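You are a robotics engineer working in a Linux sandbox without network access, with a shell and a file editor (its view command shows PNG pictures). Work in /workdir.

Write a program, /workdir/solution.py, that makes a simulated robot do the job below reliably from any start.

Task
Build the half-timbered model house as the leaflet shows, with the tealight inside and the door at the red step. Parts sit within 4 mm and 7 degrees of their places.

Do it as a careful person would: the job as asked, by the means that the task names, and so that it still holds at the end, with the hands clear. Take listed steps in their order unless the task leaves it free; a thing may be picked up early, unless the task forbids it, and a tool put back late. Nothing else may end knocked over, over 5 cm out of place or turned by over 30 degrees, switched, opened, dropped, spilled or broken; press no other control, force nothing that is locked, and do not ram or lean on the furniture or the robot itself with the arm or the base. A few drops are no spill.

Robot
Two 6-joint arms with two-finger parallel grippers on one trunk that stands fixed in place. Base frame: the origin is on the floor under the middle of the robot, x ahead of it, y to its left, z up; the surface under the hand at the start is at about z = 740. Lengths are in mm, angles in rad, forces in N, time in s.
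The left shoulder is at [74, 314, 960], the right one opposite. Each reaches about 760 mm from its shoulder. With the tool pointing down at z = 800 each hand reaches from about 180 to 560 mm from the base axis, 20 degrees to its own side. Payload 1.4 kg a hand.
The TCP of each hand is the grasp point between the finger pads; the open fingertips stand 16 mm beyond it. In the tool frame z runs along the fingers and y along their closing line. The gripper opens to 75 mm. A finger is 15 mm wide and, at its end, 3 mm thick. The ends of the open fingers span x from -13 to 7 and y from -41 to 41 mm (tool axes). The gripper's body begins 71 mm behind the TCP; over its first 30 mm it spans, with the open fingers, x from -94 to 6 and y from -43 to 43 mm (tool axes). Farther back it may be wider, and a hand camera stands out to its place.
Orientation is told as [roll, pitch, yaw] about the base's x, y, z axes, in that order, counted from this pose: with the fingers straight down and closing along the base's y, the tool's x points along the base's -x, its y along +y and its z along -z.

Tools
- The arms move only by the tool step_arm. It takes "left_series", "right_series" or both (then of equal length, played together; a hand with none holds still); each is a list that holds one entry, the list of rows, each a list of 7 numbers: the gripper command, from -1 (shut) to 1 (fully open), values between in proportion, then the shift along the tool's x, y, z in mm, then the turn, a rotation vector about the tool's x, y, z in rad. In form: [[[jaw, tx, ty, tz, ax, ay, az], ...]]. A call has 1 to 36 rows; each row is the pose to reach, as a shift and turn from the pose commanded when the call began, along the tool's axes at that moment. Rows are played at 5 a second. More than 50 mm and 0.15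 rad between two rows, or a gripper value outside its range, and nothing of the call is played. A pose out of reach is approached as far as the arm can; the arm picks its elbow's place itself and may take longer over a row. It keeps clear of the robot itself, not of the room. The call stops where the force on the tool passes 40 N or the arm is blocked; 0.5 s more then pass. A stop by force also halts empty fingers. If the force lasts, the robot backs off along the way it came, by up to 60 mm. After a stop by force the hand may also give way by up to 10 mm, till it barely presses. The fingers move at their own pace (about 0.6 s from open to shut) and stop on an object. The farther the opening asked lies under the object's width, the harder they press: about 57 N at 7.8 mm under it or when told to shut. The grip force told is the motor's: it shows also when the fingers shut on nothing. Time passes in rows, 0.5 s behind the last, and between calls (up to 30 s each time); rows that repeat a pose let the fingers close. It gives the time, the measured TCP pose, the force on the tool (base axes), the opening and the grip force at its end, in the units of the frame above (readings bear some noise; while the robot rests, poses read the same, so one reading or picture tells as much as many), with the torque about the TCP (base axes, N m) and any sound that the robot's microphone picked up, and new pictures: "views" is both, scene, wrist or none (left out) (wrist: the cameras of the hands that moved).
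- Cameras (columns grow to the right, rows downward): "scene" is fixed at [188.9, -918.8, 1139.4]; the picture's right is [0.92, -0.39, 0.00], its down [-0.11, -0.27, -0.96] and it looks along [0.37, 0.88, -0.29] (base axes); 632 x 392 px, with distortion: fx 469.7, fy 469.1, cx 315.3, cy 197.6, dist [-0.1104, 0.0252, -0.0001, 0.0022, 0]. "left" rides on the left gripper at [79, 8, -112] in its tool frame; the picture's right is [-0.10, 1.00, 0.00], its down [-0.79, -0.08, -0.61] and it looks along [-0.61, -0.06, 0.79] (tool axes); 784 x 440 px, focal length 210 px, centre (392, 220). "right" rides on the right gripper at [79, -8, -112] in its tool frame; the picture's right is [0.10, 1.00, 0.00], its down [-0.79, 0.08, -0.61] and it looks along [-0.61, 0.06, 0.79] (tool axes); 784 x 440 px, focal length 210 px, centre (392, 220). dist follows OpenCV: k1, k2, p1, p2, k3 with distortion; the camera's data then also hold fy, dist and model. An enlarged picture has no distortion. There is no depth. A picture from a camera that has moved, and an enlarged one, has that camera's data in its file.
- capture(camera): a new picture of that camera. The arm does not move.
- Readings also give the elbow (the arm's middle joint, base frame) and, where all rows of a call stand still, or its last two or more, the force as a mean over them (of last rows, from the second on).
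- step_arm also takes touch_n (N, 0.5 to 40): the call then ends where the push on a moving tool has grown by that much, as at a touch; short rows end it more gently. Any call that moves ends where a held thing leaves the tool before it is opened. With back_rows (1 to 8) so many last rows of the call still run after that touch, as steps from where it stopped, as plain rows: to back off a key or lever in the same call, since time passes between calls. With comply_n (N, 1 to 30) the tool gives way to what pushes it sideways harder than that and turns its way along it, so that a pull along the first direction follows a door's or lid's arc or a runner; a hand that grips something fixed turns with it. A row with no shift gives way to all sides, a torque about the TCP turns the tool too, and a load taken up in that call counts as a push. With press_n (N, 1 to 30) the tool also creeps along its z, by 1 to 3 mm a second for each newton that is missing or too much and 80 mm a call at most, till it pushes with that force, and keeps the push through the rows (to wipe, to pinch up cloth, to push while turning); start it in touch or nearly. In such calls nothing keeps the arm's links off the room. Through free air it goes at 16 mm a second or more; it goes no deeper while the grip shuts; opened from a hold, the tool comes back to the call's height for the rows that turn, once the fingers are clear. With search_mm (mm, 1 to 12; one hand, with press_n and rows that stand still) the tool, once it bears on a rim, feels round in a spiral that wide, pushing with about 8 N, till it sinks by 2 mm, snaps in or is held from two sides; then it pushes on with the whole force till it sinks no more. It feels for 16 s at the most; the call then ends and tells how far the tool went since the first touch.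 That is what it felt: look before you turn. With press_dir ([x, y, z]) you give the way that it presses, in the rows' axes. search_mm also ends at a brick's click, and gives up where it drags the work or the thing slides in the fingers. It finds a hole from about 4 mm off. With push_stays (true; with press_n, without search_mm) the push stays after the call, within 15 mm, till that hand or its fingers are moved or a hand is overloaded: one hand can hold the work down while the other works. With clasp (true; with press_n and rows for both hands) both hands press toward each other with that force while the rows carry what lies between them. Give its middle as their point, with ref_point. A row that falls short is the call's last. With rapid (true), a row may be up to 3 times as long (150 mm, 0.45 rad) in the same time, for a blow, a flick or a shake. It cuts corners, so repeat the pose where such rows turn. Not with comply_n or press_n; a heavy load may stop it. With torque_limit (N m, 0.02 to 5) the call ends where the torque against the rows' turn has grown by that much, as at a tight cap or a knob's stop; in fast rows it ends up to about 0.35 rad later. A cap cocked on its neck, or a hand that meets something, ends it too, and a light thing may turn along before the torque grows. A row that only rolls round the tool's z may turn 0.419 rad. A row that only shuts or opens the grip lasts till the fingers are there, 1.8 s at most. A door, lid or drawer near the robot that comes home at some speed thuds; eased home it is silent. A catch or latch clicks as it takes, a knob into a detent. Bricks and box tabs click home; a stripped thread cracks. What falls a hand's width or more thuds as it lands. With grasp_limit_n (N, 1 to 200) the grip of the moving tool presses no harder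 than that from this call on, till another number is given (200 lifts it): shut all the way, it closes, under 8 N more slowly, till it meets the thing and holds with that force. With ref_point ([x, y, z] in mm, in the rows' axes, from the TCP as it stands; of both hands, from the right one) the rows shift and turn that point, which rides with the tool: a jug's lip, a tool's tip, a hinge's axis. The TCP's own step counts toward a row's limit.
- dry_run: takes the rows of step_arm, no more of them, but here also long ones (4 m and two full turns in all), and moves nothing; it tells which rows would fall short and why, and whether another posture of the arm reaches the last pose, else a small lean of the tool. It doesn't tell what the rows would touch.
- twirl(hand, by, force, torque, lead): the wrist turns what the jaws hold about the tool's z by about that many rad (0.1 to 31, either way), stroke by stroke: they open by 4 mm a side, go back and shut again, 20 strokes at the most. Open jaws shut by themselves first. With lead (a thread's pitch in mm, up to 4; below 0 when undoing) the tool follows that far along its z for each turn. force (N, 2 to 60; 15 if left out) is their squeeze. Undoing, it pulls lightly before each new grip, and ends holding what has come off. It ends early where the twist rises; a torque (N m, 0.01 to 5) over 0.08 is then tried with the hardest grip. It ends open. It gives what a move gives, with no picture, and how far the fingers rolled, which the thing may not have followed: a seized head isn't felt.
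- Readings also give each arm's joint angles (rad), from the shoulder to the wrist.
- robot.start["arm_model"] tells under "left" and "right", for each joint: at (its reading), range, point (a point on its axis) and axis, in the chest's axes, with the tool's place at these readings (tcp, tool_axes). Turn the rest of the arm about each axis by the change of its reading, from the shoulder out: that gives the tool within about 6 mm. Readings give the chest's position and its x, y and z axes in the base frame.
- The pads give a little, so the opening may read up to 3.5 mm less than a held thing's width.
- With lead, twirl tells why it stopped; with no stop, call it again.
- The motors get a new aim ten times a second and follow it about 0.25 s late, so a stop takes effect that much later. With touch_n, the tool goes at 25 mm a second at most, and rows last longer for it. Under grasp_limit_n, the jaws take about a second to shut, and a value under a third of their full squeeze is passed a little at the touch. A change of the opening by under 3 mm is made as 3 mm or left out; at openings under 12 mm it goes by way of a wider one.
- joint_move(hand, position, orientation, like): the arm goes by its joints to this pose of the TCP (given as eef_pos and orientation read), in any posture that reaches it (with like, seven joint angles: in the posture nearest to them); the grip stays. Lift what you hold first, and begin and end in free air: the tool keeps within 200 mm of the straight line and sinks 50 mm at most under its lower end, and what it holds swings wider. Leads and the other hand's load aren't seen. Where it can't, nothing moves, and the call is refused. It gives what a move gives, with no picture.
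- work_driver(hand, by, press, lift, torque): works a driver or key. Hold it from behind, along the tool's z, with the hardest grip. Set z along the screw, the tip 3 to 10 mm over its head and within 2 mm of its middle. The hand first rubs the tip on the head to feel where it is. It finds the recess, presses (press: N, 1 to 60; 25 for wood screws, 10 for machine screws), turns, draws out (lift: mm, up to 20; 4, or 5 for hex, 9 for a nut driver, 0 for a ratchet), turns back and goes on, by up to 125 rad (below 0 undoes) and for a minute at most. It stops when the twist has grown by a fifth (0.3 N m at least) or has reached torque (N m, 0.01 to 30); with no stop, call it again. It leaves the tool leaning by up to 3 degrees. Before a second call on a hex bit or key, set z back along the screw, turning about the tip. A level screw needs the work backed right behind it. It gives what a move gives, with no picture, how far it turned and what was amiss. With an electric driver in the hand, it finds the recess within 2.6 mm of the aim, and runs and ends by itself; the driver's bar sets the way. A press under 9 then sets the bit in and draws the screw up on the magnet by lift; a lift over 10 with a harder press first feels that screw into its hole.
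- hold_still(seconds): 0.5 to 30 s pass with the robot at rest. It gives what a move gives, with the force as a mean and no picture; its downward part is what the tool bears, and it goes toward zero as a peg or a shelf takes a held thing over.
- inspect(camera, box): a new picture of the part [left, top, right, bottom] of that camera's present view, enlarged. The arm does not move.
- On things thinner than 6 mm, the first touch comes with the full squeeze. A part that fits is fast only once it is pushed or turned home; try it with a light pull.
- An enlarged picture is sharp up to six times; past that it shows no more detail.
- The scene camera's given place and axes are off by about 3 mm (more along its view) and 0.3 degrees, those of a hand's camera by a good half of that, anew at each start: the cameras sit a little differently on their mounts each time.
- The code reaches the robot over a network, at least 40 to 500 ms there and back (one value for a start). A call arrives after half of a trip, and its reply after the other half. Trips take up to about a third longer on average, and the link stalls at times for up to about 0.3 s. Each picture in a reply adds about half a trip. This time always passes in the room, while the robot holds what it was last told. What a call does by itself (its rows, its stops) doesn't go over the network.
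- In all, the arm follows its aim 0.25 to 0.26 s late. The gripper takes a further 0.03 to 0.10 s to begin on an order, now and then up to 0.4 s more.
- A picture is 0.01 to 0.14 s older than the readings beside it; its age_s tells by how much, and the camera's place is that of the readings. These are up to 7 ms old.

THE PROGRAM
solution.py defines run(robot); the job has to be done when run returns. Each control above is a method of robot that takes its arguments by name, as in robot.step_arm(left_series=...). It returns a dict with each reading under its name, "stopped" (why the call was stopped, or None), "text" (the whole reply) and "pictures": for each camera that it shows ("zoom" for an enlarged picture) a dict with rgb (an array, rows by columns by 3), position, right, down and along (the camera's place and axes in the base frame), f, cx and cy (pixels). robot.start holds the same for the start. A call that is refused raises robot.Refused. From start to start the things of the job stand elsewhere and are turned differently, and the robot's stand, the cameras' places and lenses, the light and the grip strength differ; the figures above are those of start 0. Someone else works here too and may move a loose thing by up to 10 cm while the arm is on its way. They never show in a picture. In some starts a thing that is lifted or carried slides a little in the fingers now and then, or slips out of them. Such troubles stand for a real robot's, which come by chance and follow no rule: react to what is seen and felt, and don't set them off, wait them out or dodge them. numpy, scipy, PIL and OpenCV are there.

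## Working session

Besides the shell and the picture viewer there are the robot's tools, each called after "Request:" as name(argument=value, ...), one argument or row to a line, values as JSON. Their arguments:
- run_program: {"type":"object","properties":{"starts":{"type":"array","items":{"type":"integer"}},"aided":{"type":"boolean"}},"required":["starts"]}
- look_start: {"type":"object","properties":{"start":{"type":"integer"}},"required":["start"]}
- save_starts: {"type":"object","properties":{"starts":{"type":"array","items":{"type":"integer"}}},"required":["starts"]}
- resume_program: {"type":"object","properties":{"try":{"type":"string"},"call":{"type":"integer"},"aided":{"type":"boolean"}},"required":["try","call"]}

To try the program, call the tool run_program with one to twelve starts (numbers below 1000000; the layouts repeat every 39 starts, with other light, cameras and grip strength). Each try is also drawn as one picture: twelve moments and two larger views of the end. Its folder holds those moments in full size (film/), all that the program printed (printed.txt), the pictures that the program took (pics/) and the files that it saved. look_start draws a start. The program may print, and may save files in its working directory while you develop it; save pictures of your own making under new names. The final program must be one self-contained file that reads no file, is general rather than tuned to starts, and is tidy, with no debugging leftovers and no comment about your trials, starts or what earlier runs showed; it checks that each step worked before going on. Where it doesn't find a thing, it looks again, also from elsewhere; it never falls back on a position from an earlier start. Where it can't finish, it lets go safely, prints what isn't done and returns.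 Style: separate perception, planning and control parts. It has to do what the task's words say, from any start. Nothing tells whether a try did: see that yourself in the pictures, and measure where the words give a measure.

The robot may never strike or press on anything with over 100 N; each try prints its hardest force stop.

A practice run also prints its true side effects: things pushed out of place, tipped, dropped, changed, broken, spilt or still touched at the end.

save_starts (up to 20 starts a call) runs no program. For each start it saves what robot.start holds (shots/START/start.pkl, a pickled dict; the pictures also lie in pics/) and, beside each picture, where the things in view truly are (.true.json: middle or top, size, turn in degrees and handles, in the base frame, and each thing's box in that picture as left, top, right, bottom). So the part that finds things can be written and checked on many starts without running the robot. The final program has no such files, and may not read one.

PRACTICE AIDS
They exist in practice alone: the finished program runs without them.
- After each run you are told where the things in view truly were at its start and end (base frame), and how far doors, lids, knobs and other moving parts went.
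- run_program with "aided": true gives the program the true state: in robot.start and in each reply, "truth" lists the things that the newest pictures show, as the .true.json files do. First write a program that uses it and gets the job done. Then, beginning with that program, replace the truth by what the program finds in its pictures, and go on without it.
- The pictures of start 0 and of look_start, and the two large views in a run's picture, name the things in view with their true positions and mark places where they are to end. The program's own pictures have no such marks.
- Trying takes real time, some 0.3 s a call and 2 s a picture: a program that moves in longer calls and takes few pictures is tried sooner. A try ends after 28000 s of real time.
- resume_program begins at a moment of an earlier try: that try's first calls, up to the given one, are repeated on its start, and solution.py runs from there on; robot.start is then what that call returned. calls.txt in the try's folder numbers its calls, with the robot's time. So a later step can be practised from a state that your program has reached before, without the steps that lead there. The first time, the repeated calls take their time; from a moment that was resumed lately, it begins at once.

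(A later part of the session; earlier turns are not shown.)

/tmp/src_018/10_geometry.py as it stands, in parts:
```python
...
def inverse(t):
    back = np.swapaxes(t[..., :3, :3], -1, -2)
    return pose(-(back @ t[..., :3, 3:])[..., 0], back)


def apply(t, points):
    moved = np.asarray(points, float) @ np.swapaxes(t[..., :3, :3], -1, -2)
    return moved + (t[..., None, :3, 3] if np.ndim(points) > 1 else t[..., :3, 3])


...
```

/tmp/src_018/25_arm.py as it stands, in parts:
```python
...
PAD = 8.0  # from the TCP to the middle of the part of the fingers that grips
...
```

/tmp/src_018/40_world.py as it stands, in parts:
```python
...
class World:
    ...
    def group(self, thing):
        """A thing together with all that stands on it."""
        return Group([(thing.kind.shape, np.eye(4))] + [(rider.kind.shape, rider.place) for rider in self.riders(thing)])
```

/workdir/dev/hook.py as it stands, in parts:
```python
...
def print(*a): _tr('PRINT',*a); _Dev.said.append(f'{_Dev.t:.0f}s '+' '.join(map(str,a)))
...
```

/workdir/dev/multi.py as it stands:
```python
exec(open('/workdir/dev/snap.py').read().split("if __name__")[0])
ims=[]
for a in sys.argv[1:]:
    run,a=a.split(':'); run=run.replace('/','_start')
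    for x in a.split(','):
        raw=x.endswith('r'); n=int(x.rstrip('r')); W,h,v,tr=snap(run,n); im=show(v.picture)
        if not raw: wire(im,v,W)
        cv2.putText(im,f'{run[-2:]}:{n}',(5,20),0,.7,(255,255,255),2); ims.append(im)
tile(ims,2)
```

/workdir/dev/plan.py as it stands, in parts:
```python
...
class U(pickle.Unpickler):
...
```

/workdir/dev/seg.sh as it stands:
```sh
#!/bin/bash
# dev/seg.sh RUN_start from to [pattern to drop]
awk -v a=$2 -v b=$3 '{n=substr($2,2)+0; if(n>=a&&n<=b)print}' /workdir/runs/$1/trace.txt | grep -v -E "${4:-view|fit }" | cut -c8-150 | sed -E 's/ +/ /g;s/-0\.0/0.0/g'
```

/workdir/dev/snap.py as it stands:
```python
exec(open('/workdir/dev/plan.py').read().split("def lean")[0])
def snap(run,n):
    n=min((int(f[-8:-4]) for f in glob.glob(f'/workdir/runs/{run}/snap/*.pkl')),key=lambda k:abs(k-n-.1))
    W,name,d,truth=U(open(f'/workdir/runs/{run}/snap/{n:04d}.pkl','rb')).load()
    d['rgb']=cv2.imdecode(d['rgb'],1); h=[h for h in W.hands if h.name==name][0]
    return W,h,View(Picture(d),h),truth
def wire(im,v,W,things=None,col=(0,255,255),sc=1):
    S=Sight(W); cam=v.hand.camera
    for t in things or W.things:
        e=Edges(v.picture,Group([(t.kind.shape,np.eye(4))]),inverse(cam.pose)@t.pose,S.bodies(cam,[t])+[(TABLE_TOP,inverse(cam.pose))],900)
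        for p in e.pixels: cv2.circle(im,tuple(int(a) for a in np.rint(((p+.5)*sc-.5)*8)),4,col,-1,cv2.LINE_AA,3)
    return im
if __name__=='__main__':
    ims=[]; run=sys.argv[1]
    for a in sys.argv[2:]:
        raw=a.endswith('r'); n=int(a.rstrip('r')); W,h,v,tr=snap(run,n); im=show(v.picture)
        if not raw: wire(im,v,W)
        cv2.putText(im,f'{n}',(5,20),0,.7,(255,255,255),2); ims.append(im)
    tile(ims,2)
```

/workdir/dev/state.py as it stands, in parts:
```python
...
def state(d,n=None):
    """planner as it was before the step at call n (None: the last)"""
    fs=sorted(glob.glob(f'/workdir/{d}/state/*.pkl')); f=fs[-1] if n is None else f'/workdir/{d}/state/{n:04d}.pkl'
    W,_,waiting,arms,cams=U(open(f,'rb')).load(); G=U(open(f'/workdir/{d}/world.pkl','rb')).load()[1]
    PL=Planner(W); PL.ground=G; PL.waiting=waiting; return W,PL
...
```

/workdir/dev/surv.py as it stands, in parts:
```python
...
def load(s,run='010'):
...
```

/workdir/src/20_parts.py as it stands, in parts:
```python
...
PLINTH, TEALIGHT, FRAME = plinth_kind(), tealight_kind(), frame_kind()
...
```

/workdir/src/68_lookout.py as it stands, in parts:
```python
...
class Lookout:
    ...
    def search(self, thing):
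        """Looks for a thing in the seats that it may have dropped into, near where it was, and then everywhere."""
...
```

```bash
cd /workdir; sed -n 1,45p src/25_arm.py; cat > /tmp/t.py <<'E'
exec(open('/workdir/dev/state.py').read())
for n in (115,137,160,183,187):
    try: W,h,d,tr=U(open(f'runs/018_start51/snap/{n:04d}.pkl','rb')).load()
    except Exception as e: print(n,e); continue
    t=[t for t in W.things if t.kind is TEALIGHT][0]
    print(n,h,'pad in part',apply(inverse(t.place),(0,0,PAD)).round(1), 'tip',apply(inverse(t.place),(0,0,16)).round(1))
E
python3 /tmp/t.py; dev/seg.sh 018_start51 105 113 'view'; python3 dev/multi.py 018/51:137r,139r
```

```text
# ======================================================================
# The robot: kinematics and bodies. Side is +1 for the right arm, -1 for the left
# ======================================================================

JOINT_LOW = np.array([-1.7, -0.9, 0.44, -1.52, 0.3, -2.04])
JOINT_HIGH = np.array([1.7, 1.9, 2.7, 1.52, 2.84, 2.04])
UPPER_ARM, FOREARM, ELBOW_SET, WRIST, WRIST_SKEW = 264.0, 245.0, 60.0, 73.5, 0.0058
TCP = np.array([44.0, 0.0, 166.8])
FINGERS_DOWN = np.diag([-1.0, 1.0, -1.0])
PAD = 8.0  # from the TCP to the middle of the part of the fingers that grips
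FULL_OPENING = 75.0


def arm_base(side):
    return np.array([60.0, -300.0 * side, 960.0])


def chain(q, side):
    """A point on each joint's axis, the axes, and the tool's pose."""
    turn = rot_z(side * q[..., 0])
    points, axes = [arm_base(side) + 0 * turn[..., 0]], [side * turn[..., 2]]
    point = points[0] + 20 * turn[..., 0]
    for angle, link in ((q[..., 1], (0, 0, UPPER_ARM)), (q[..., 2], (-ELBOW_SET, 0, FOREARM)),
                        (q[..., 3] + WRIST_SKEW, (0, 0, WRIST))):
        points.append(point)
        axes.append(turn[..., 1])
        turn = turn @ rot_y(angle)
        point = point + turn @ link
    axes.append(side * turn[..., 0])
    turn = turn @ rot_x(side * (q[..., 4] - np.pi / 2))
    axes.append(side * turn[..., 2])
    turn = turn @ rot_z(side * q[..., 5])
    return np.stack(points + [point, point], -2), np.stack(axes, -2), pose(point + turn @ TCP, turn)


def forward(q, side):
    return chain(q, side)[2]


def tool_jacobian(q, side):
    """Speed and spin of the TCP for each joint, in the base's axes."""
    points, axes, tool = chain(q, side)
    return np.vstack([np.cross(axes, tool[:3, 3] - points).T, axes.T])


115 left pad in part [-0.2  0.4 16.6] tip [-0.2  0.4  8.6]
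137 right pad in part [-0.7  1.7 13.6] tip [-0.7  1.6  5.6]
160 left pad in part [-0.6  1.6 13.5] tip [-0.6  1.5  5.5]
183 left pad in part [ 0.1 -0.4 15.9] tip [ 0.1 -0.5  7.9]
187 right pad in part [ 0.7 -2.  16.6] tip [ 0.7 -2.2  8.6]
c105 fit plinth q0.71 n921 [1.4 6.7 0.6][0.2 -0.2 0.7] 
c105 fit plinth q0.72 n918 [1.4 6.7 0.6][0.2 -0.2 0.7] wide
c105 SHOVED (312,25,740 y-180) off [1 -12] 3
c105 TAKE tealight left (548,85,740 y-34) cost 0.3 lean 0 slack 0 grip [0.0 0.0 16.0] cpu 45
c107 travel left 3 [549 82 800] w 61.6
c108 fit tealight q0.78 n283 [-1.3 -1.4 -5.1][-0.4 0.8 0.0] 
c108 fit tealight q0.78 n283 [-1.3 -1.4 -5.1][-0.4 0.8 0.0] wide
c109 glide miss [-1.2 -0.9 1.8] w 61.6
c110 fit tealight q0.76 n298 [-0.3 -0.5 -1.5][-0.1 0.1 0.0] 
c110 fit tealight q0.76 n298 [-0.3 -0.5 -1.5][-0.1 0.1 0.0] wide
c111 settle miss [-0.1 0.9 0.7] [0.3 0.1 0.1] sag [-0.1 0.0 0.4]
c112 jaw 0 -> 36.8 grip 11.5
c113 glide miss [0.1 0.1 -1.8] w 36.8
c113 SET tealight (312,25,764 y-90) cost 1.1 lean 0 
```

View /workdir/v/m.png

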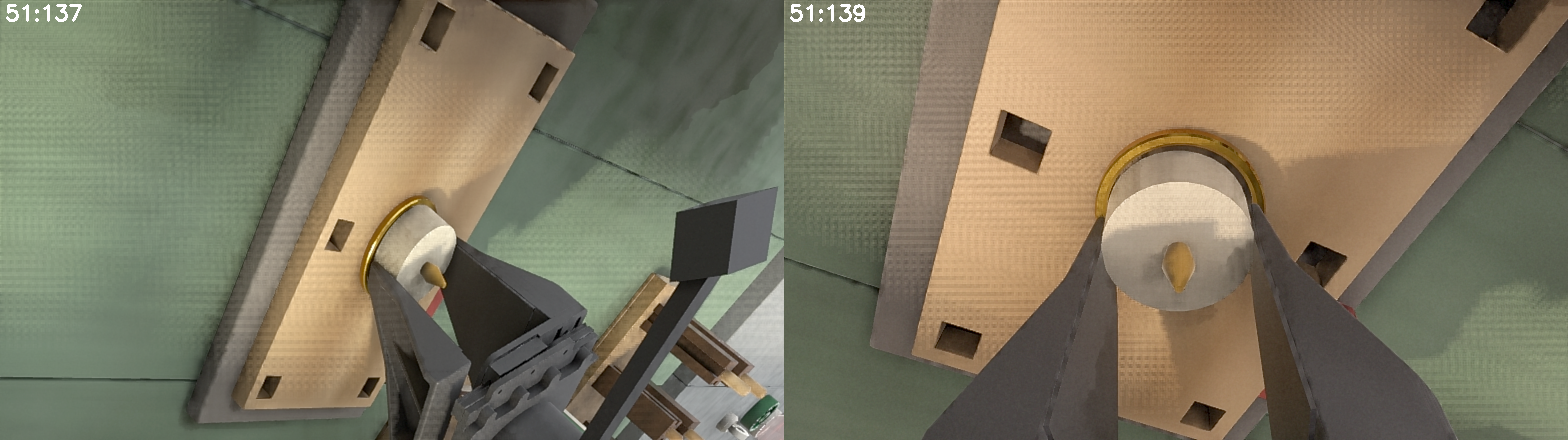

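```bash
cd /workdir; dev/seg.sh 018_start52 210 240 'view' | cut -c1-110 | awk '!s[$0]++' | head -60; ls runs/018_start52/snap | tail -12 | tr '\n' ' '; python3 - <<'E'
import pickle
C=pickle.load(open('runs/018_start52/calls.pkl','rb'))
for c in C[212:222]+C[-1:]:
    print(c['n'],c['name'],[(t['centre'],t['yaw'],t['tilt']) for t in c['reply'].get('truth') or [] if 'plaster' in t['name']])
E
```

```text
c211 travel left 3 [469 305 855] w 30.4
c212 fit panel rack q0.77 n561 [-2.3 0.3 0.5][0.1 0.3 0.1] 
c212 fit panel rack q0.77 n561 [-2.3 0.3 0.5][0.1 0.3 0.2] wide
c212 fit plaster panel q0.71 n289 [0.4 -1.0 -0.1][-0.7 -0.2 0.2] 
c213 glide miss [-1.5 -0.3 0.0] w 30.4
c214 fit panel rack q0.78 n573 [-0.8 -0.3 0.0][0.0 0.0 0.0] 
c214 fit panel rack q0.78 n571 [-0.8 -0.3 0.0][0.0 0.0 0.0] wide
c214 fit plaster panel q0.68 n240 [0.1 -0.1 -0.3][0.0 0.1 0.2] 
c215 settle miss [-0.7 0.2 1.7] [0.4 0.2 0.1] sag [0.0 0.0 0.3]
c216 jaw 0 -> 5.0 grip 50.2
c217 glide miss [0.5 -0.4 -1.2] w 5.0
c217 SET plaster panel (316,-64,764 y-171) cost 0.4 lean 20 
c218 STOPPED stopped in row 7 (left hand): the held thing left the tool; the commanded pose is now the measure
c218 SOUND ['heard: thud']
c218 PRINT Setback: the left arm stopped: stopped in row 7 (left hand): the held thing left the tool; the comm
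c218 SEARCH plaster panel (459,206,900 y-112)
c220 fit plinth q0.00 n0 [0.0 0.0 0.0][0.0 0.0 0.0] 
c220 fit plaster panel q0.00 n0 [0.0 0.0 0.0][0.0 0.0 0.0] 
c220 fit plinth q0.62 n461 [-0.3 -0.1 -0.3][-0.1 0.1 -0.1] 
c220 fit plinth q0.63 n461 [-0.3 -0.1 -0.3][-0.1 0.1 -0.1] wide
c220 fit plaster panel q0.17 n376 [-0.8 -0.2 -0.2][-0.3 -1.0 2.0] 
c220 fit plaster panel q0.19 n352 [-2.9 6.2 -5.4][0.2 -5.9 9.0] wide
c220 fit panel rack q0.61 n544 [1.6 1.0 -0.9][0.2 0.1 -0.1] 
c220 fit panel rack q0.60 n538 [1.6 1.1 -1.0][0.2 0.1 -0.1] wide
c220 fit plaster panel q0.10 n173 [-0.6 0.4 0.2][0.2 -0.3 2.8] 
c220 fit plaster panel q0.18 n266 [-1.3 0.2 -0.8][7.5 -2.3 2.5] wide
c220 fit panel rack q0.58 n563 [0.5 -1.0 -0.7][-0.2 0.2 0.0] 
c220 fit panel rack q0.58 n560 [0.7 -1.1 -0.6][-0.3 0.1 0.0] wide
c220 fit plaster panel q0.09 n220 [-0.2 -1.1 -0.2][0.1 0.0 -0.5] 
c220 fit plaster panel q0.25 n160 [-1.0 -7.7 -2.8][13.9 -8.2 4.6] wide
c220 fit plaster panel q0.74 n218 [-1.8 -1.3 0.9][-1.0 -1.0 -0.4] wide
c220 fit plaster panel q0.22 n342 [0.8 -0.2 1.5][-1.1 0.2 0.1] 
c222 travel left 2 [385 231 911] w 0.0
c224 travel left 2 [483 293 915] w 0.0
c225 fit plaster panel q0.22 n629 [-2.4 0.1 0.8][0.0 0.9 -0.4] 
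c225 fit plaster panel q0.22 n632 [-3.0 -0.5 2.1][0.2 1.6 -0.1] wide
c225 fit plaster panel q0.27 n626 [1.0 -4.1 0.4][-0.6 0.1 -0.2] 
c225 fit plaster panel q0.36 n444 [2.0 13.2 -3.8][5.7 3.8 2.4] wide
c226 travel left 2 [378 183 972] w 0.0
c227 fit plinth q0.80 n579 [0.6 0.1 -0.7][-0.6 0.1 -0.2] 
c227 fit plinth q0.80 n577 [0.5 0.3 -1.0][-0.6 0.0 -0.2] wide
c227 fit plaster panel q0.00 n0 [0.0 0.0 0.0][0.0 0.0 0.0] 
c227 fit panel rack q0.53 n559 [-0.4 -0.5 -0.5][-0.2 -0.1 0.1] 
c227 fit panel rack q0.52 n583 [-0.4 -0.7 -0.3][-0.2 -0.1 0.1] wide
c227 fit plaster panel q0.14 n406 [-0.2 0.7 0.2][0.4 -0.1 -0.1] 
c227 fit plaster panel q0.33 n493 [2.7 11.0 11.6][-4.8 3.7 4.4] wide
c227 fit plaster panel q0.11 n523 [9.9 0.7 0.8][-2.1 -2.9 -1.9] wide
c227 fit plaster panel q0.20 n440 [6.6 5.1 -2.5][-0.3 -3.2 2.5] wide
c227 fit plaster panel q0.18 n421 [5.1 -7.2 0.4][3.1 -1.2 -5.0] wide
c227 fit plaster panel q0.11 n221 [4.8 -2.3 0.2][0.0 0.0 0.9] wide
c227 fit plaster panel q0.26 n489 [1.1 6.2 -0.1][-0.1 0.0 -5.0] wide
c227 fit plaster panel q0.20 n424 [-1.7 3.0 0.2][0.0 0.0 11.9] wide
c227 fit plaster panel q0.00 n0 [0.0 0.0 0.0][0.0 0.0 0.0] wide
c227 fit plaster panel q0.31 n353 [-8.3 2.9 -2.5][4.4 -0.6 -4.3] wide
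c227 fit plaster panel q0.38 n315 [-0.5 1.9 -2.7][4.5 9.1 -7.3] wide
c227 fit plaster panel q0.34 n175 [12.1 -6.8 -1.8][-4.2 0.8 -0.2] wide
c228 travel left 2 [429 299 944] w 0.0
c229 fit plinth q0.82 n133 [-1.7 -0.8 -0.3][-0.1 0.0 0.2] 
c229 fit plinth q0.82 n133 [-1.8 -1.1 0.1][0.0 -0.1 0.2] wide
c229 fit plaster panel q0.00 n0 [0.0 0.0 0.0][0.0 0.0 0.0] 
0325.pkl 0327.pkl 0329.pkl 0332.pkl 0334.pkl 0337.pkl 0339.pkl 0342.pkl 0344.pkl 0346.pkl 0348.pkl 0351.pkl 213 step_arm [([472.0, 304.0, 783.0], -93.0, 0), ([467.0, 196.0, 783.0], -93.0, 0)]
214 inspect [([472.0, 304.0, 783.0], -93.0, 0), ([467.0, 196.0, 783.0], -93.0, 0)]
215 step_arm [([472.0, 304.0, 783.0], -93.0, 0), ([467.0, 196.0, 783.0], -93.0, 0)]
216 step_arm [([473.0, 304.0, 783.0], -92.0, 1), ([467.0, 196.0, 783.0], -93.0, 0)]
217 step_arm [([473.0, 304.0, 809.0], -92.0, 1), ([467.0, 196.0, 783.0], -93.0, 0)]
218 step_arm [([459.0, 267.0, 796.0], -99.0, 16), ([467.0, 195.0, 783.0], -93.0, 0)]
219 inspect [([446.0, 269.0, 790.0], -99.0, 38), ([467.0, 195.0, 783.0], -93.0, 0)]
220 inspect [([446.0, 269.0, 790.0], -99.0, 38), ([467.0, 195.0, 783.0], -93.0, 0)]
221 joint_move [([446.0, 269.0, 790.0], -99.0, 38), ([467.0, 195.0, 783.0], -93.0, 0)]
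222 step_arm [([446.0, 269.0, 790.0], -99.0, 38), ([467.0, 195.0, 783.0], -93.0, 0)]
352 step_arm [([446.0, 269.0, 790.0], -99.0, 38), ([316.0, -67.0, 803.0], 9.0, 0)]
```

```bash
cd /workdir; grep -E "FOUND|PRINT|TAKE|SET|DONE" runs/018_start52/trace.txt | tail -32 | cut -c1-130 | awk '!s[$0]++'; python3 dev/multi.py 018/52:225r,229r; cat /tmp/pa.txt /tmp/pb.txt | wc -l
```

```text
 260.8 c134 TAKE corner post left (417,508,757 y-75) cost 0.3 lean 20 slack 0 grip [0.0 0.0 60.0] cpu 41
 277.9 c142 SET corner post (428,-47,763 y99) cost 0.2 lean 20 
 312.1 c161 DONE corner post [0.1 -0.7 -0.0][0.2 -0.1 -0.0]
 312.1 c161 TAKE wall post left (429,458,757 y15) cost 0.2 lean 0 slack 0 grip [0.0 0.0 60.0] cpu 46
 330.9 c169 SET wall post (339,31,763 y-171) cost 0.2 lean 0 
 362.6 c187 DONE wall post [-0.3 -0.6 0.1][0.0 -0.1 0.3]
 362.6 c187 TAKE wall post left (479,472,757 y-75) cost 0.2 lean 10 slack 0 grip [0.0 0.0 60.0] cpu 52
 378.4 c194 SET wall post (353,-57,763 y-171) cost 0.1 lean 10 
 404.0 c209 DONE wall post [-0.2 -0.3 0.1][-0.2 -0.2 -0.3]
 404.0 c209 TAKE plaster panel left (470,309,744 y-92) cost 0.3 lean 20 slack 0 grip [0.0 0.0 62.0] cpu 56
 422.3 c217 SET plaster panel (316,-64,764 y-171) cost 0.4 lean 20 
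 424.5 c218 PRINT Setback: the left arm stopped: stopped in row 7 (left hand): the held thing left the tool; the commanded pose is
 480.4 c242 FOUND plaster panel (469,310,744 y-93) up [-0.0 -0.0 1.0]
 480.4 c242 TAKE plaster panel left (469,310,744 y-93) cost 0.3 lean 20 slack 0 grip [0.0 0.0 62.0] cpu 71
 500.8 c252 PRINT Setback: the plaster panel isn't where it was.
 558.3 c280 FOUND plaster panel (439,150,740 y37) up [-0.0 -0.0 1.0]
 558.3 c280 TAKE plaster panel left (465,202,744 y-92) cost 0.3 lean 20 slack 0 grip [0.0 0.0 62.0] cpu 85
 575.0 c287 SET plaster panel (317,-63,764 y9) cost 0.4 lean 20 
 625.2 c315 DONE plaster panel [0.7 0.3 0.1][0.6 0.2 -0.0]
 625.2 c315 TAKE plaster panel left (439,150,740 y37) cost 0.8 lean 20 slack 0 grip [0.0 0.0 62.0] cpu 93
 630.8 c317 PRINT Setback: the plaster panel isn't where it was.
 708.4 c351 FOUND plaster panel (343,52,740 y-49) up [-0.0 0.0 1.0]
 708.4 c351 PRINT Setback: there is no way to build the plaster panel in.
 740.5 c352 PRINT Not built in: plaster panel, brick panel, brick panel, window panel, door panel, timber frame, gable, gable, rid
14
```

View /workdir/v/m.png

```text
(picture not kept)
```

```bash
cd /workdir; cat src/45_sight.py
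```

```text
# ======================================================================
# Perception: keeping the world up to date from the hands' cameras
# ======================================================================

WORK_AREA = np.array([[110.0, -700.0], [950.0, 800.0]])
POOR_FIT, GOOD_FIT, SURE_FIT = 0.4, 0.5, 0.62
GOOD_MATCH = 0.3


def in_work_area(points):
    return ((points[:, :2] > WORK_AREA[0]) & (points[:, :2] < WORK_AREA[1])).all(-1)


class View:
    """A picture from a hand's camera, with the readings that belong to it."""

    def __init__(self, picture, hand):
        self.picture, self.hand = picture, hand
        self.readings = hand.read_joints, hand.opening
        if hand.tint is None:
            hand.tint = table_tint(self.picture)

    def colours(self):
        return ColourView(self.picture, self.hand.tint)


class Sight:
    def __init__(self, world):
        self.world = world

    @contextlib.contextmanager
    def through(self, view):
        """Puts the hand where it was for this view, and gives its camera."""
        now = view.hand.read_joints, view.hand.opening
        self.world.take_readings(view.hand, *view.readings)
        yield view.hand.camera
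        self.world.take_readings(view.hand, *now)

    def bodies(self, camera, without=()):
        """The robot and the known things, posed in a camera's frame."""
        back = inverse(camera.pose)
        out = [(thing.kind.shape, back @ thing.pose) for thing in self.world.things if thing not in without]
        for hand in self.world.hands:
            out += [(shape, back @ hand.pose @ place) for shape, place in hand_bodies(hand.opening, FINGER_SHADES)
                    if shape is not CAMERA_MOUNT or camera is not hand.camera]
            out += [(LINK_BALL, back @ pose(centre)) for centre in link_balls(chain(hand.joints, hand.side)[0])[:-2]]
        return out + [(STAND, back)]

    def fit(self, view, thing, covariance=None):
        """Fits a thing, with all that stands on it, to a view."""
        camera = view.hand.camera
        if covariance is None:
            covariance = 1.5 * self.world.doubt(thing, camera) + spread([0.4] * 3, [0.3 * DEG] * 3)
        others = self.bodies(camera, [thing] + self.world.riders(thing)) + [(TABLE_TOP, inverse(camera.pose))]
        return fit_edges(view.picture, self.world.group(thing), inverse(camera.pose) @ thing.pose, covariance, others)

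    def follow(self, view, thing, leeway=None, least=GOOD_FIT, margin=0.07):
        """Measures a thing near where it is believed to be, or within some leeway.

        Tells whether it is there; None if too little of it shows.
        """
        with self.through(view) as camera:
            fit = self.fit(view, thing)
            fewest = 90 if least >= SURE_FIT else 30
            if fit.count < fewest:
                return None
            if leeway is not None:
                wide = self.fit(view, thing, self.world.doubt(thing, camera) + leeway + spread([0.4] * 3, [0.3 * DEG] * 3))
                if wide.count >= fewest and wide.quality > max(fit.quality + margin, least):
                    self.world.loosen(thing, leeway)
                    fit = wide
            if fit.quality < least:
                return False
            self.world.absorb_fit(thing, camera, fit)
        return True

    def candidates(self, view, thing, templates, allowed, boards):
        with self.through(view) as camera:
            known = self.bodies(camera, [thing] + self.world.riders(thing) + boards)
            floors = [(board.kind.shape, inverse(camera.pose) @ board.pose) for board in boards]
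            view.colours.aim(camera.pose, silhouette(view.picture, known, 2), silhouette(view.picture, floors, 2))
            return [(score, place, view) for template in templates
                    for score, place in view.colours.search(template, allowed)]

    def try_candidate(self, view, thing, place):
        """Fits a thing near a pose that its colours suggest; also gives the match of its colours there."""
        with self.through(view) as camera:
            self.world.reset(thing, None, place, lying_doubt(thing.kind, place))
            covariance = self.world.doubt(thing, camera)
            middle = thing.kind.shape.middle
            ray = unit(middle - apply(inverse(place), camera.pose[:3, 3]))
            across = (np.eye(3) - np.outer(ray, ray)) @ np.c_[np.eye(3), -skew(middle)]
            told = np.vstack([across / 4.0, np.r_[0, 0, 0, place[2, :3]] * thing.kind.shape.radius / 5.0])
            return self.fit(view, thing, np.linalg.inv(np.linalg.inv(covariance) + told.T @ told))

    def find(self, views, thing, allowed=in_work_area, boards=()):
        """Searches the views for a thing on the table, and tells whether it was found.

        With boards, it may also have fallen over, or onto one of them.
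        """
        kind, before = thing.kind, (thing.support, thing.place)
        floors = {TABLE_Z} | {TABLE_Z + BOARD_TOPS[board.kind] for board in boards}
        templates = [Template(self.world.group(thing), kind.lying(turn, floor), 2 * np.pi / (len(kind.turns) if turn[2, 2] > 0.99 else 1))
                     for turn in [np.eye(3), *(kind.falls if boards else ())] for floor in sorted(floors)]
        found = [each for view in views for each in self.candidates(view, thing, templates, allowed, list(boards))]
        found.sort(key=lambda each: -each[0])
        best = (0.0,)
        for score, place, view in found[:5 + len(templates)]:
            if score < GOOD_MATCH or score + 0.7 < best[0]:
                break
            for turn in (0, np.pi)[:1 + (kind in LOPSIDED)]:
                turned = place @ pose(rotation=rot_z(turn))
                fit = self.try_candidate(view, thing, turned)
                if fit.quality > GOOD_FIT and score + fit.quality > best[0]:
                    best = score + fit.quality, turned, view, fit
        if len(best) == 1:
            self.world.reset(thing, *before, ON_TABLE)
            return False
        _, place, view, fit = best
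        with self.through(view) as camera:
            self.world.reset(thing, None, place, lying_doubt(kind, place))
            self.world.absorb_fit(thing, camera, fit)
        for other in views:
            if other is not view:
                self.follow(other, thing, least=GOOD_FIT + 0.1)
        return True

    def pick_turn(self, views, thing, turns):
        """Turns a thing about its own z to where it explains the most edges."""
        place, merits = thing.place, np.zeros(len(turns))
        for (number, turn), view in itertools.product(enumerate(turns), views):
            thing.place = place @ pose(rotation=rot_z(turn))
            with self.through(view):
                edges = self.fit(view, thing, spread([0.8] * 3, [1 * DEG] * 3)).edges
            merits[number] += 0 if edges is None else edges.pitch * (edges.found - 0.3).sum() / view.picture.f
        self.world.reset(thing, thing.support, place @ pose(rotation=rot_z(turns[merits.argmax()])), spread([1.5] * 3, [2 * DEG] * 3))


class Camera:
    """Takes enlarged pictures with a hand's camera."""

    def __init__(self, robot, world, hand):
        self.robot, self.world, self.hand = robot, world, hand
        self.full = Picture(robot.start["pictures"][hand.name])
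        self.mount = inverse(forward(hand.read_joints, hand.side)) @ self.full.told
        hand.camera = world.add_camera(hand, self.mount, spread([2] * 3, [0.2 * DEG] * 3))

    def view(self, box):
        picture = Picture(self.robot.inspect(camera=self.hand.name, box=[int(edge) for edge in box])["pictures"]["zoom"])
        self.world.take_readings(self.hand, joints_for(picture.told @ inverse(self.mount), self.hand.side), self.hand.opening)
        return View(picture, self.hand)

    def wide_view(self):
        width, height = self.full.size
        return self.view(np.array([0.194, 0, 0.806, 0.614]) * (width, height, width, height))

    def view_of(self, points, margin=12.0):
        """A view that just holds some points, with a margin in mm."""
        local = apply(inverse(self.hand.camera.pose), points)
        local[:, 2] = np.maximum(local[:, 2], 30)
        pixels, rims = self.full.project(local), self.full.f * margin / local[:, 2:]
        low, high = np.maximum((pixels - rims).min(0), 0), np.minimum((pixels + rims).max(0), self.full.size)
        half = self.full.size / 2 * np.clip(((high - low) / self.full.size).max(), 1 / 6, 1)
        middle = np.clip((low + high) / 2, half, self.full.size - half)
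        return self.view(np.r_[middle - half, middle + half])
```

```bash
cd /workdir; cat > /tmp/t.py <<'E'
import pickle,glob,re
for d in sorted(glob.glob('runs/01[578]_start*')):
    try: C=pickle.load(open(d+'/calls.pkl','rb'))
    except Exception as e: continue
    tr=open(d+'/trace.txt').read().split('\n')
    ntake=sum(' TAKE ' in l for l in tr); ev=[]
    for i,c in enumerate(C):
        if 'left the tool' in (c['reply'].get('stopped') or ''):
            pre=[l for l in tr if re.search(r' (TAKE|SET) ',l) and int(l.split()[1][1:])<c['n']][-1]
            ev.append((c['n'],re.sub(r' +',' ',pre)[7:60],c['reply']['stopped'][11:18],c['reply'][c.get('side') or ('left' if 'left_series' in c['args'] else 'right')+'_eef_pos'] if 0 else ''))
    print(d[5:],ntake,ev)
E
python3 /tmp/t.py | cut -c1-300
```

```text
Traceback (most recent call last):
  File "/tmp/t.py", line 9, in <module>
    pre=[l for l in tr if re.search(r' (TAKE|SET) ',l) and int(l.split()[1][1:])<c['n']][-1]
        ~~~~~~~~~~~~~~~~~~~~~~~~~~~~~~~~~~~~~~~~~~~~~~~~~~~~~~~~~~~~~~~~~~~~~~~~~~~~~~~~^^^^
IndexError: list index out of range
```

```bash
cd /workdir; cat > /tmp/t.py <<'E'
import pickle,glob,re
for d in sorted(glob.glob('runs/01[578]_start*')):
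    try: tr=open(d+'/trace.txt').read().split('\n')
    except Exception as e: continue
    ntake=sum(' TAKE ' in l for l in tr); ev=[]; pre=''
    for l in tr:
        if re.search(r'(TAKE|SET) ',l): pre=re.sub(r' +',' ',l.strip())[:48]
        if 'STOPPED' in l and 'left the tool' in l: ev.append(pre+' @'+l.split()[1][:5]+re.search(r' row \d+|$',l).group())
        if 'shifted in the' in l or 'left the fingers' in l: ev.append(pre+' '+l[-24:])
    print(d[5:],ntake,ev)
E
python3 /tmp/t.py | cut -c1-300
```

```text
015_start16 1 [' @c20 row 4']
015_start17 1 [' @c19 row 34']
015_start18 18 []
015_start19 16 []
015_start20 1 [' @c20 row 10']
015_start21 3 []
015_start22 20 []
015_start23 7 []
015_start24 1 [' @c19 row 9', '38.3 c19 TAKE tealight left (640,166,740 y-145)  @c22 row 6']
015_start25 1 [' @c34 row 14']
017_start16 21 []
017_start17 17 []
017_start18 22 []
017_start19 22 []
017_start22 11 []
017_start26 2 []
017_start28 23 []
017_start31 0 []
017_start35 24 ['204.8 c117 SET corner post (451,69,764 y172) cos @c118 row 6']
017_start36 14 []
017_start37 24 []
017_start38 27 []
018_start40 20 ['999.1 c537 SET gable (281,90,858 y170) cost 0.2   shifted in the fingers.']
018_start41 16 []
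018_start42 21 []
018_start44 22 []
018_start45 20 ['997.2 c534 SET roof half (283,65,900 y-77) cost  @c535 row 11']
018_start46 20 []
018_start47 24 []
018_start48 23 []
018_start50 23 ['1668.5 c870 SET ridge beam (325,51,924 y-69) cos  shifted in the fingers.']
018_start51 22 []
018_start52 11 ['422.3 c217 SET plaster panel (316,-64,764 y-171) @c218 row 7']
```

```bash
cd /workdir; cat src/35_search.py; grep -n -A12 "def lying_doubt" src/*.py; grep -n -A5 "def stands_on_table" src/*.py; cat /tmp/pa.txt /tmp/pb.txt | wc -l
```

```text
# ======================================================================
# Perception: finding things on the table by their colours
# ======================================================================

# Redness, blueness and brightness (logarithms, against the table's), and how far each may stray.
TINTS = {
    TABLE: ((0.00, 0.00, -0.10), (0.06, 0.07, 0.80)),
    WOOD: ((0.37, -0.11, 0.24), (0.06, 0.06, 0.50)),
    STONE: ((0.20, 0.14, -0.11), (0.045, 0.05, 0.35)),
    RED: ((0.90, -0.01, -0.17), (0.11, 0.08, 0.40)),
    BRASS: ((0.42, -0.52, -0.10), (0.10, 0.25, 0.50)),
    DARK: ((0.35, -0.05, -1.00), (0.14, 0.16, 0.50)),
    TIMBER: ((0.37, 0.04, -0.53), (0.08, 0.07, 0.40)),
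    PLASTER: ((0.19, 0.13, 0.55), (0.045, 0.06, 0.40)),
    BRICK: ((0.58, -0.04, -0.07), (0.11, 0.07, 0.45)),
    GREEN: ((-0.36, -0.10, -0.25), (0.12, 0.07, 0.45)),
    BLUE: ((-0.24, 0.70, 0.00), (0.14, 0.16, 0.45)),
    YELLOW: ((0.30, -0.28, 0.48), (0.07, 0.15, 0.45)),
}
HIDDEN_MATCH = np.uint8(80)  # what a point counts for where it can't be seen


def tints_of(logs):
    return np.stack([logs[..., 0] - logs[..., 1], logs[..., 2] - logs[..., 1], (logs[..., 0] + logs[..., 1] + logs[..., 2]) / 3], -1)


def table_tint(picture):
    """The tint of the green table top, which takes out a camera's colour cast."""
    tints = tints_of(picture.logs[::4, ::4]).reshape(-1, 3)
    greenness = -tints[:, 0] - tints[:, 1]
    tint = np.median(tints[greenness >= np.percentile(greenness, 70)], 0)
    for _ in range(4):
        tint = np.median(tints[np.linalg.norm(tints[:, :2] - tint[:2], axis=1) < 0.12], 0)
    return tint


def silhouette(picture, bodies, grow=0):
    """The pixels that shapes cover, which are posed in the camera's frame."""
    mask = np.zeros(picture.size[::-1], np.uint8)
    for shape, place in bodies:
        for solid in shape.solids:
            corners = apply(place, solid.corners)
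            if corners[:, 2].min() > 5:
                pixels = np.clip(picture.project(corners), -5000, 5000)
                cv2.fillConvexPoly(mask, cv2.convexHull(np.rint(pixels).astype(np.int32)), 1)
    return cv2.dilate(mask, np.ones((2 * grow + 1,) * 2, np.uint8)) > 0


class Template:
    """Coloured points on a group that rests on a floor, and bare floor around it."""

    def __init__(self, group, rest, period, count=150):
        rng = np.random.default_rng(0)
        skin = group.skin
        points, normals = apply(rest, skin[:, :3]), skin[:, 3:6] @ rest[:3, :3].T
        odds = skin[:, 7] * (normals[:, 2] > -0.3) * np.where(normals[:, 2] > 0.5, 1.0, 0.6)
        for shape, place in group.posed(rest):
            odds *= shape.depths(apply(inverse(place), points + 0.3 * normals)).min(1) > 0
        colours = skin[:, 6].astype(int)
        odds /= np.sqrt(np.bincount(colours, odds)[colours] + 1e-9)
        chosen = np.searchsorted(np.cumsum(odds), (np.arange(count) + 0.5) / count * odds.sum())
        rim = cv2.convexHull(apply(rest, group.corners)[:, :2].astype(np.float32))[:, 0]
        sides = np.roll(rim, -1, 0) - rim
        lengths = np.linalg.norm(sides, axis=1)
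        side = np.searchsorted(np.cumsum(lengths), (np.arange(count // 4) + 0.5) / (count // 4) * lengths.sum())
        outward = unit(np.c_[sides[side, 1], -sides[side, 0]])
        around = rim[side] + rng.random((len(side), 1)) * sides[side] + 7 * outward
        self.rest, self.period, self.count, self.floor = rest, period, count, apply(rest, group.corners)[:, 2].min()
        points = np.vstack([points[chosen], np.c_[around, np.full(len(side), self.floor)]])
        self.points = np.float32(np.c_[points, np.ones(len(points))])
        self.normals = np.float32(np.vstack([normals[chosen], np.c_[outward, np.full(len(side), 0.3)]]))
        self.colours = np.int32(np.r_[colours[chosen], np.full(len(side), TABLE)])


class ColourView:
    """How well each pixel of a picture matches each colour of the kit, in 255ths."""

    def __init__(self, picture, tint):
        self.picture, self.camera, self.covered, self.clear, self.marks = picture, None, None, None, None
        tints = cv2.split(tints_of(picture.logs) - tint.astype(np.float32))
        self.match = np.zeros((len(COLOURS),) + tints[0].shape, np.uint8)
        for colour, (means, strays) in TINTS.items():
            miss = sum(np.square((tint - mean) / stray) for tint, mean, stray in zip(tints, means, strays))
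            self.match[colour] = 255 * np.exp(-0.25 * miss)
        self.bare = cv2.morphologyEx(self.match[TABLE], cv2.MORPH_CLOSE, np.ones((3, 3), np.uint8)) > 60

    def aim(self, camera, covered, boards):
        """Takes the camera's pose, the pixels that are explained already, and those of boards that a part may lie on."""
        self.camera, self.covered = camera, covered
        self.clear = self.bare | boards & (np.maximum(self.match[WOOD], self.match[STONE]) > 90)
        self.match[TABLE] = 255 * self.clear
        marks = np.where(covered, HIDDEN_MATCH, self.match)
        self.marks = np.pad(marks, ((0, 0), (1, 1), (1, 1)), constant_values=HIDDEN_MATCH)

    def scores(self, template, tries):
        """How well the template matches at each x, y and yaw."""
        cos, sin = np.cos(tries[:, 2]), np.sin(tries[:, 2])
        places = np.zeros((len(tries), 3, 4))
        places[:, 0, 0], places[:, 0, 1], places[:, 1, 0], places[:, 1, 1], places[:, 2, 2] = cos, -sin, sin, cos, 1
        places[:, :, 3] = np.c_[tries[:, :2], np.zeros(len(tries))] - self.camera[:3, 3]
        sight = np.einsum("nij,ni->nj", places[:, :, :3], unit(places[:, :, 3] + (0, 0, TABLE_Z)))
        weights = np.sqrt(np.maximum(np.float32(-sight) @ template.normals.T, 0))
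        (cx, cy), f = self.picture.centre + 1.5, self.picture.f
        lens = np.float32(np.array([[f, 0, cx], [0, f, cy], [0, 0, 1]]) @ self.camera[:3, :3].T @ places)
        u, v, depth = (lens[:, k] @ template.points.T for k in range(3))
        depth = np.maximum(depth, 1)
        _, height, width = self.marks.shape
        spots = np.clip(v / depth, 0, height - 1).astype(np.int32) * width + np.clip(u / depth, 0, width - 1).astype(np.int32)
        match = self.marks.ravel()[spots + template.colours * (height * width)] * weights
        on, around = (match[:, part].sum(1) / (255 * weights[:, part].sum(1) + 1e-6)
                      for part in (slice(template.count), slice(template.count, None)))
        return on * (0.3 + 0.7 * around)

    def seeds(self, template, rng):
        """Random poses that each lay one point of the template on a pixel of its colour."""
        bare = np.float32(self.clear[::2, ::2])
        amid_table = np.minimum(2 * cv2.blur(bare, (31, 31)), 1) ** 2 * (1 - bare)
        tries = []
        for colour in np.unique(template.colours[:template.count]):
            odds = np.cumsum(np.float32(self.match[colour, ::2, ::2]) ** 2 * amid_table * ~self.covered[::2, ::2], dtype=float)
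            points = np.repeat(template.points[template.colours == colour], 40, 0)
            spots = np.minimum(np.searchsorted(odds, rng.random(len(points)) * odds[-1]), len(odds) - 1)
            rays = self.picture.rays(2.0 * np.c_[spots % bare.shape[1], spots // bare.shape[1]]) @ self.camera[:3, :3].T
            reach = (points[:, 2] - self.camera[2, 3]) / np.minimum(rays[:, 2], -0.05)
            hits = self.camera[:2, 3] + rays[:, :2] * reach[:, None]
            yaws = rng.random(len(points)) * 2 * np.pi
            arms = (points[:, 0] + 1j * points[:, 1]) * np.exp(1j * yaws)
            tries.append(np.c_[hits[:, 0] - arms.real, hits[:, 1] - arms.imag, yaws])
        return np.vstack(tries)

    def search(self, template, allowed):
        """The best matching poses, among the positions that the function allows."""
        rng = np.random.default_rng(0)
        tries = self.seeds(template, rng)
        size = np.linalg.norm(template.points[:, :2], axis=1).max()
        for keep, step in ((24, 0.14), (14, 0.08), (10, 0.05), (8, 0.025), (3, 0.0)):
            tries = tries[allowed(np.c_[tries[:, :2], np.full(len(tries), template.floor)])]
            if not len(tries):
                return []
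            scores, best = self.scores(template, tries), []
            while len(best) < keep and scores.max() > 0:
                top = scores.argmax()
                best.append(np.r_[tries[top], scores[top]])
                turned = np.abs(wrap(tries[:, 2] - tries[top, 2], template.period))
                scores[np.hypot(*(tries[:, :2] - tries[top, :2]).T) + size * turned < 0.5 * size] = 0
            best = np.array(best).reshape(-1, 4)
            jitter = rng.normal(size=(50 * len(best), 3)) * step * np.array([size, size, 1.5])
            tries = np.vstack([best[:, :3], np.repeat(best[:, :3], 50, 0) + jitter])
        return [(score, flat_pose(x, y, 0, yaw) @ template.rest) for x, y, yaw, score in best]
src/40_world.py:18:def lying_doubt(kind, place):
src/40_world.py-19-    """The doubt about a thing that lies somewhere, in its own axes."""
src/40_world.py-20-    axes = adjoint(pose(kind.shape.middle, place[:3, :3].T))
src/40_world.py-21-    return axes @ (ON_TABLE if stands_on_table(kind, place) else FALLEN) @ axes.T
src/40_world.py-22-
src/40_world.py-23-
src/40_world.py-24-class Node:
src/40_world.py-25-    """A frame with an uncertain pose on its support: the room (None), a hand or a thing."""
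src/40_world.py-26-
src/40_world.py-27-    def __init__(self, support, place, slot):
src/40_world.py-28-        self.support, self.place, self.slot = support, place, slot
src/40_world.py-29-
src/40_world.py-30-    @property
src/40_world.py:14:def stands_on_table(kind, place):
src/40_world.py-15-    return place[2, 2] > 0.999 and abs(place[2, 3] - TABLE_Z - kind.stand) < 2
src/40_world.py-16-
src/40_world.py-17-
src/40_world.py-18-def lying_doubt(kind, place):
src/40_world.py-19-    """The doubt about a thing that lies somewhere, in its own axes."""
17
```

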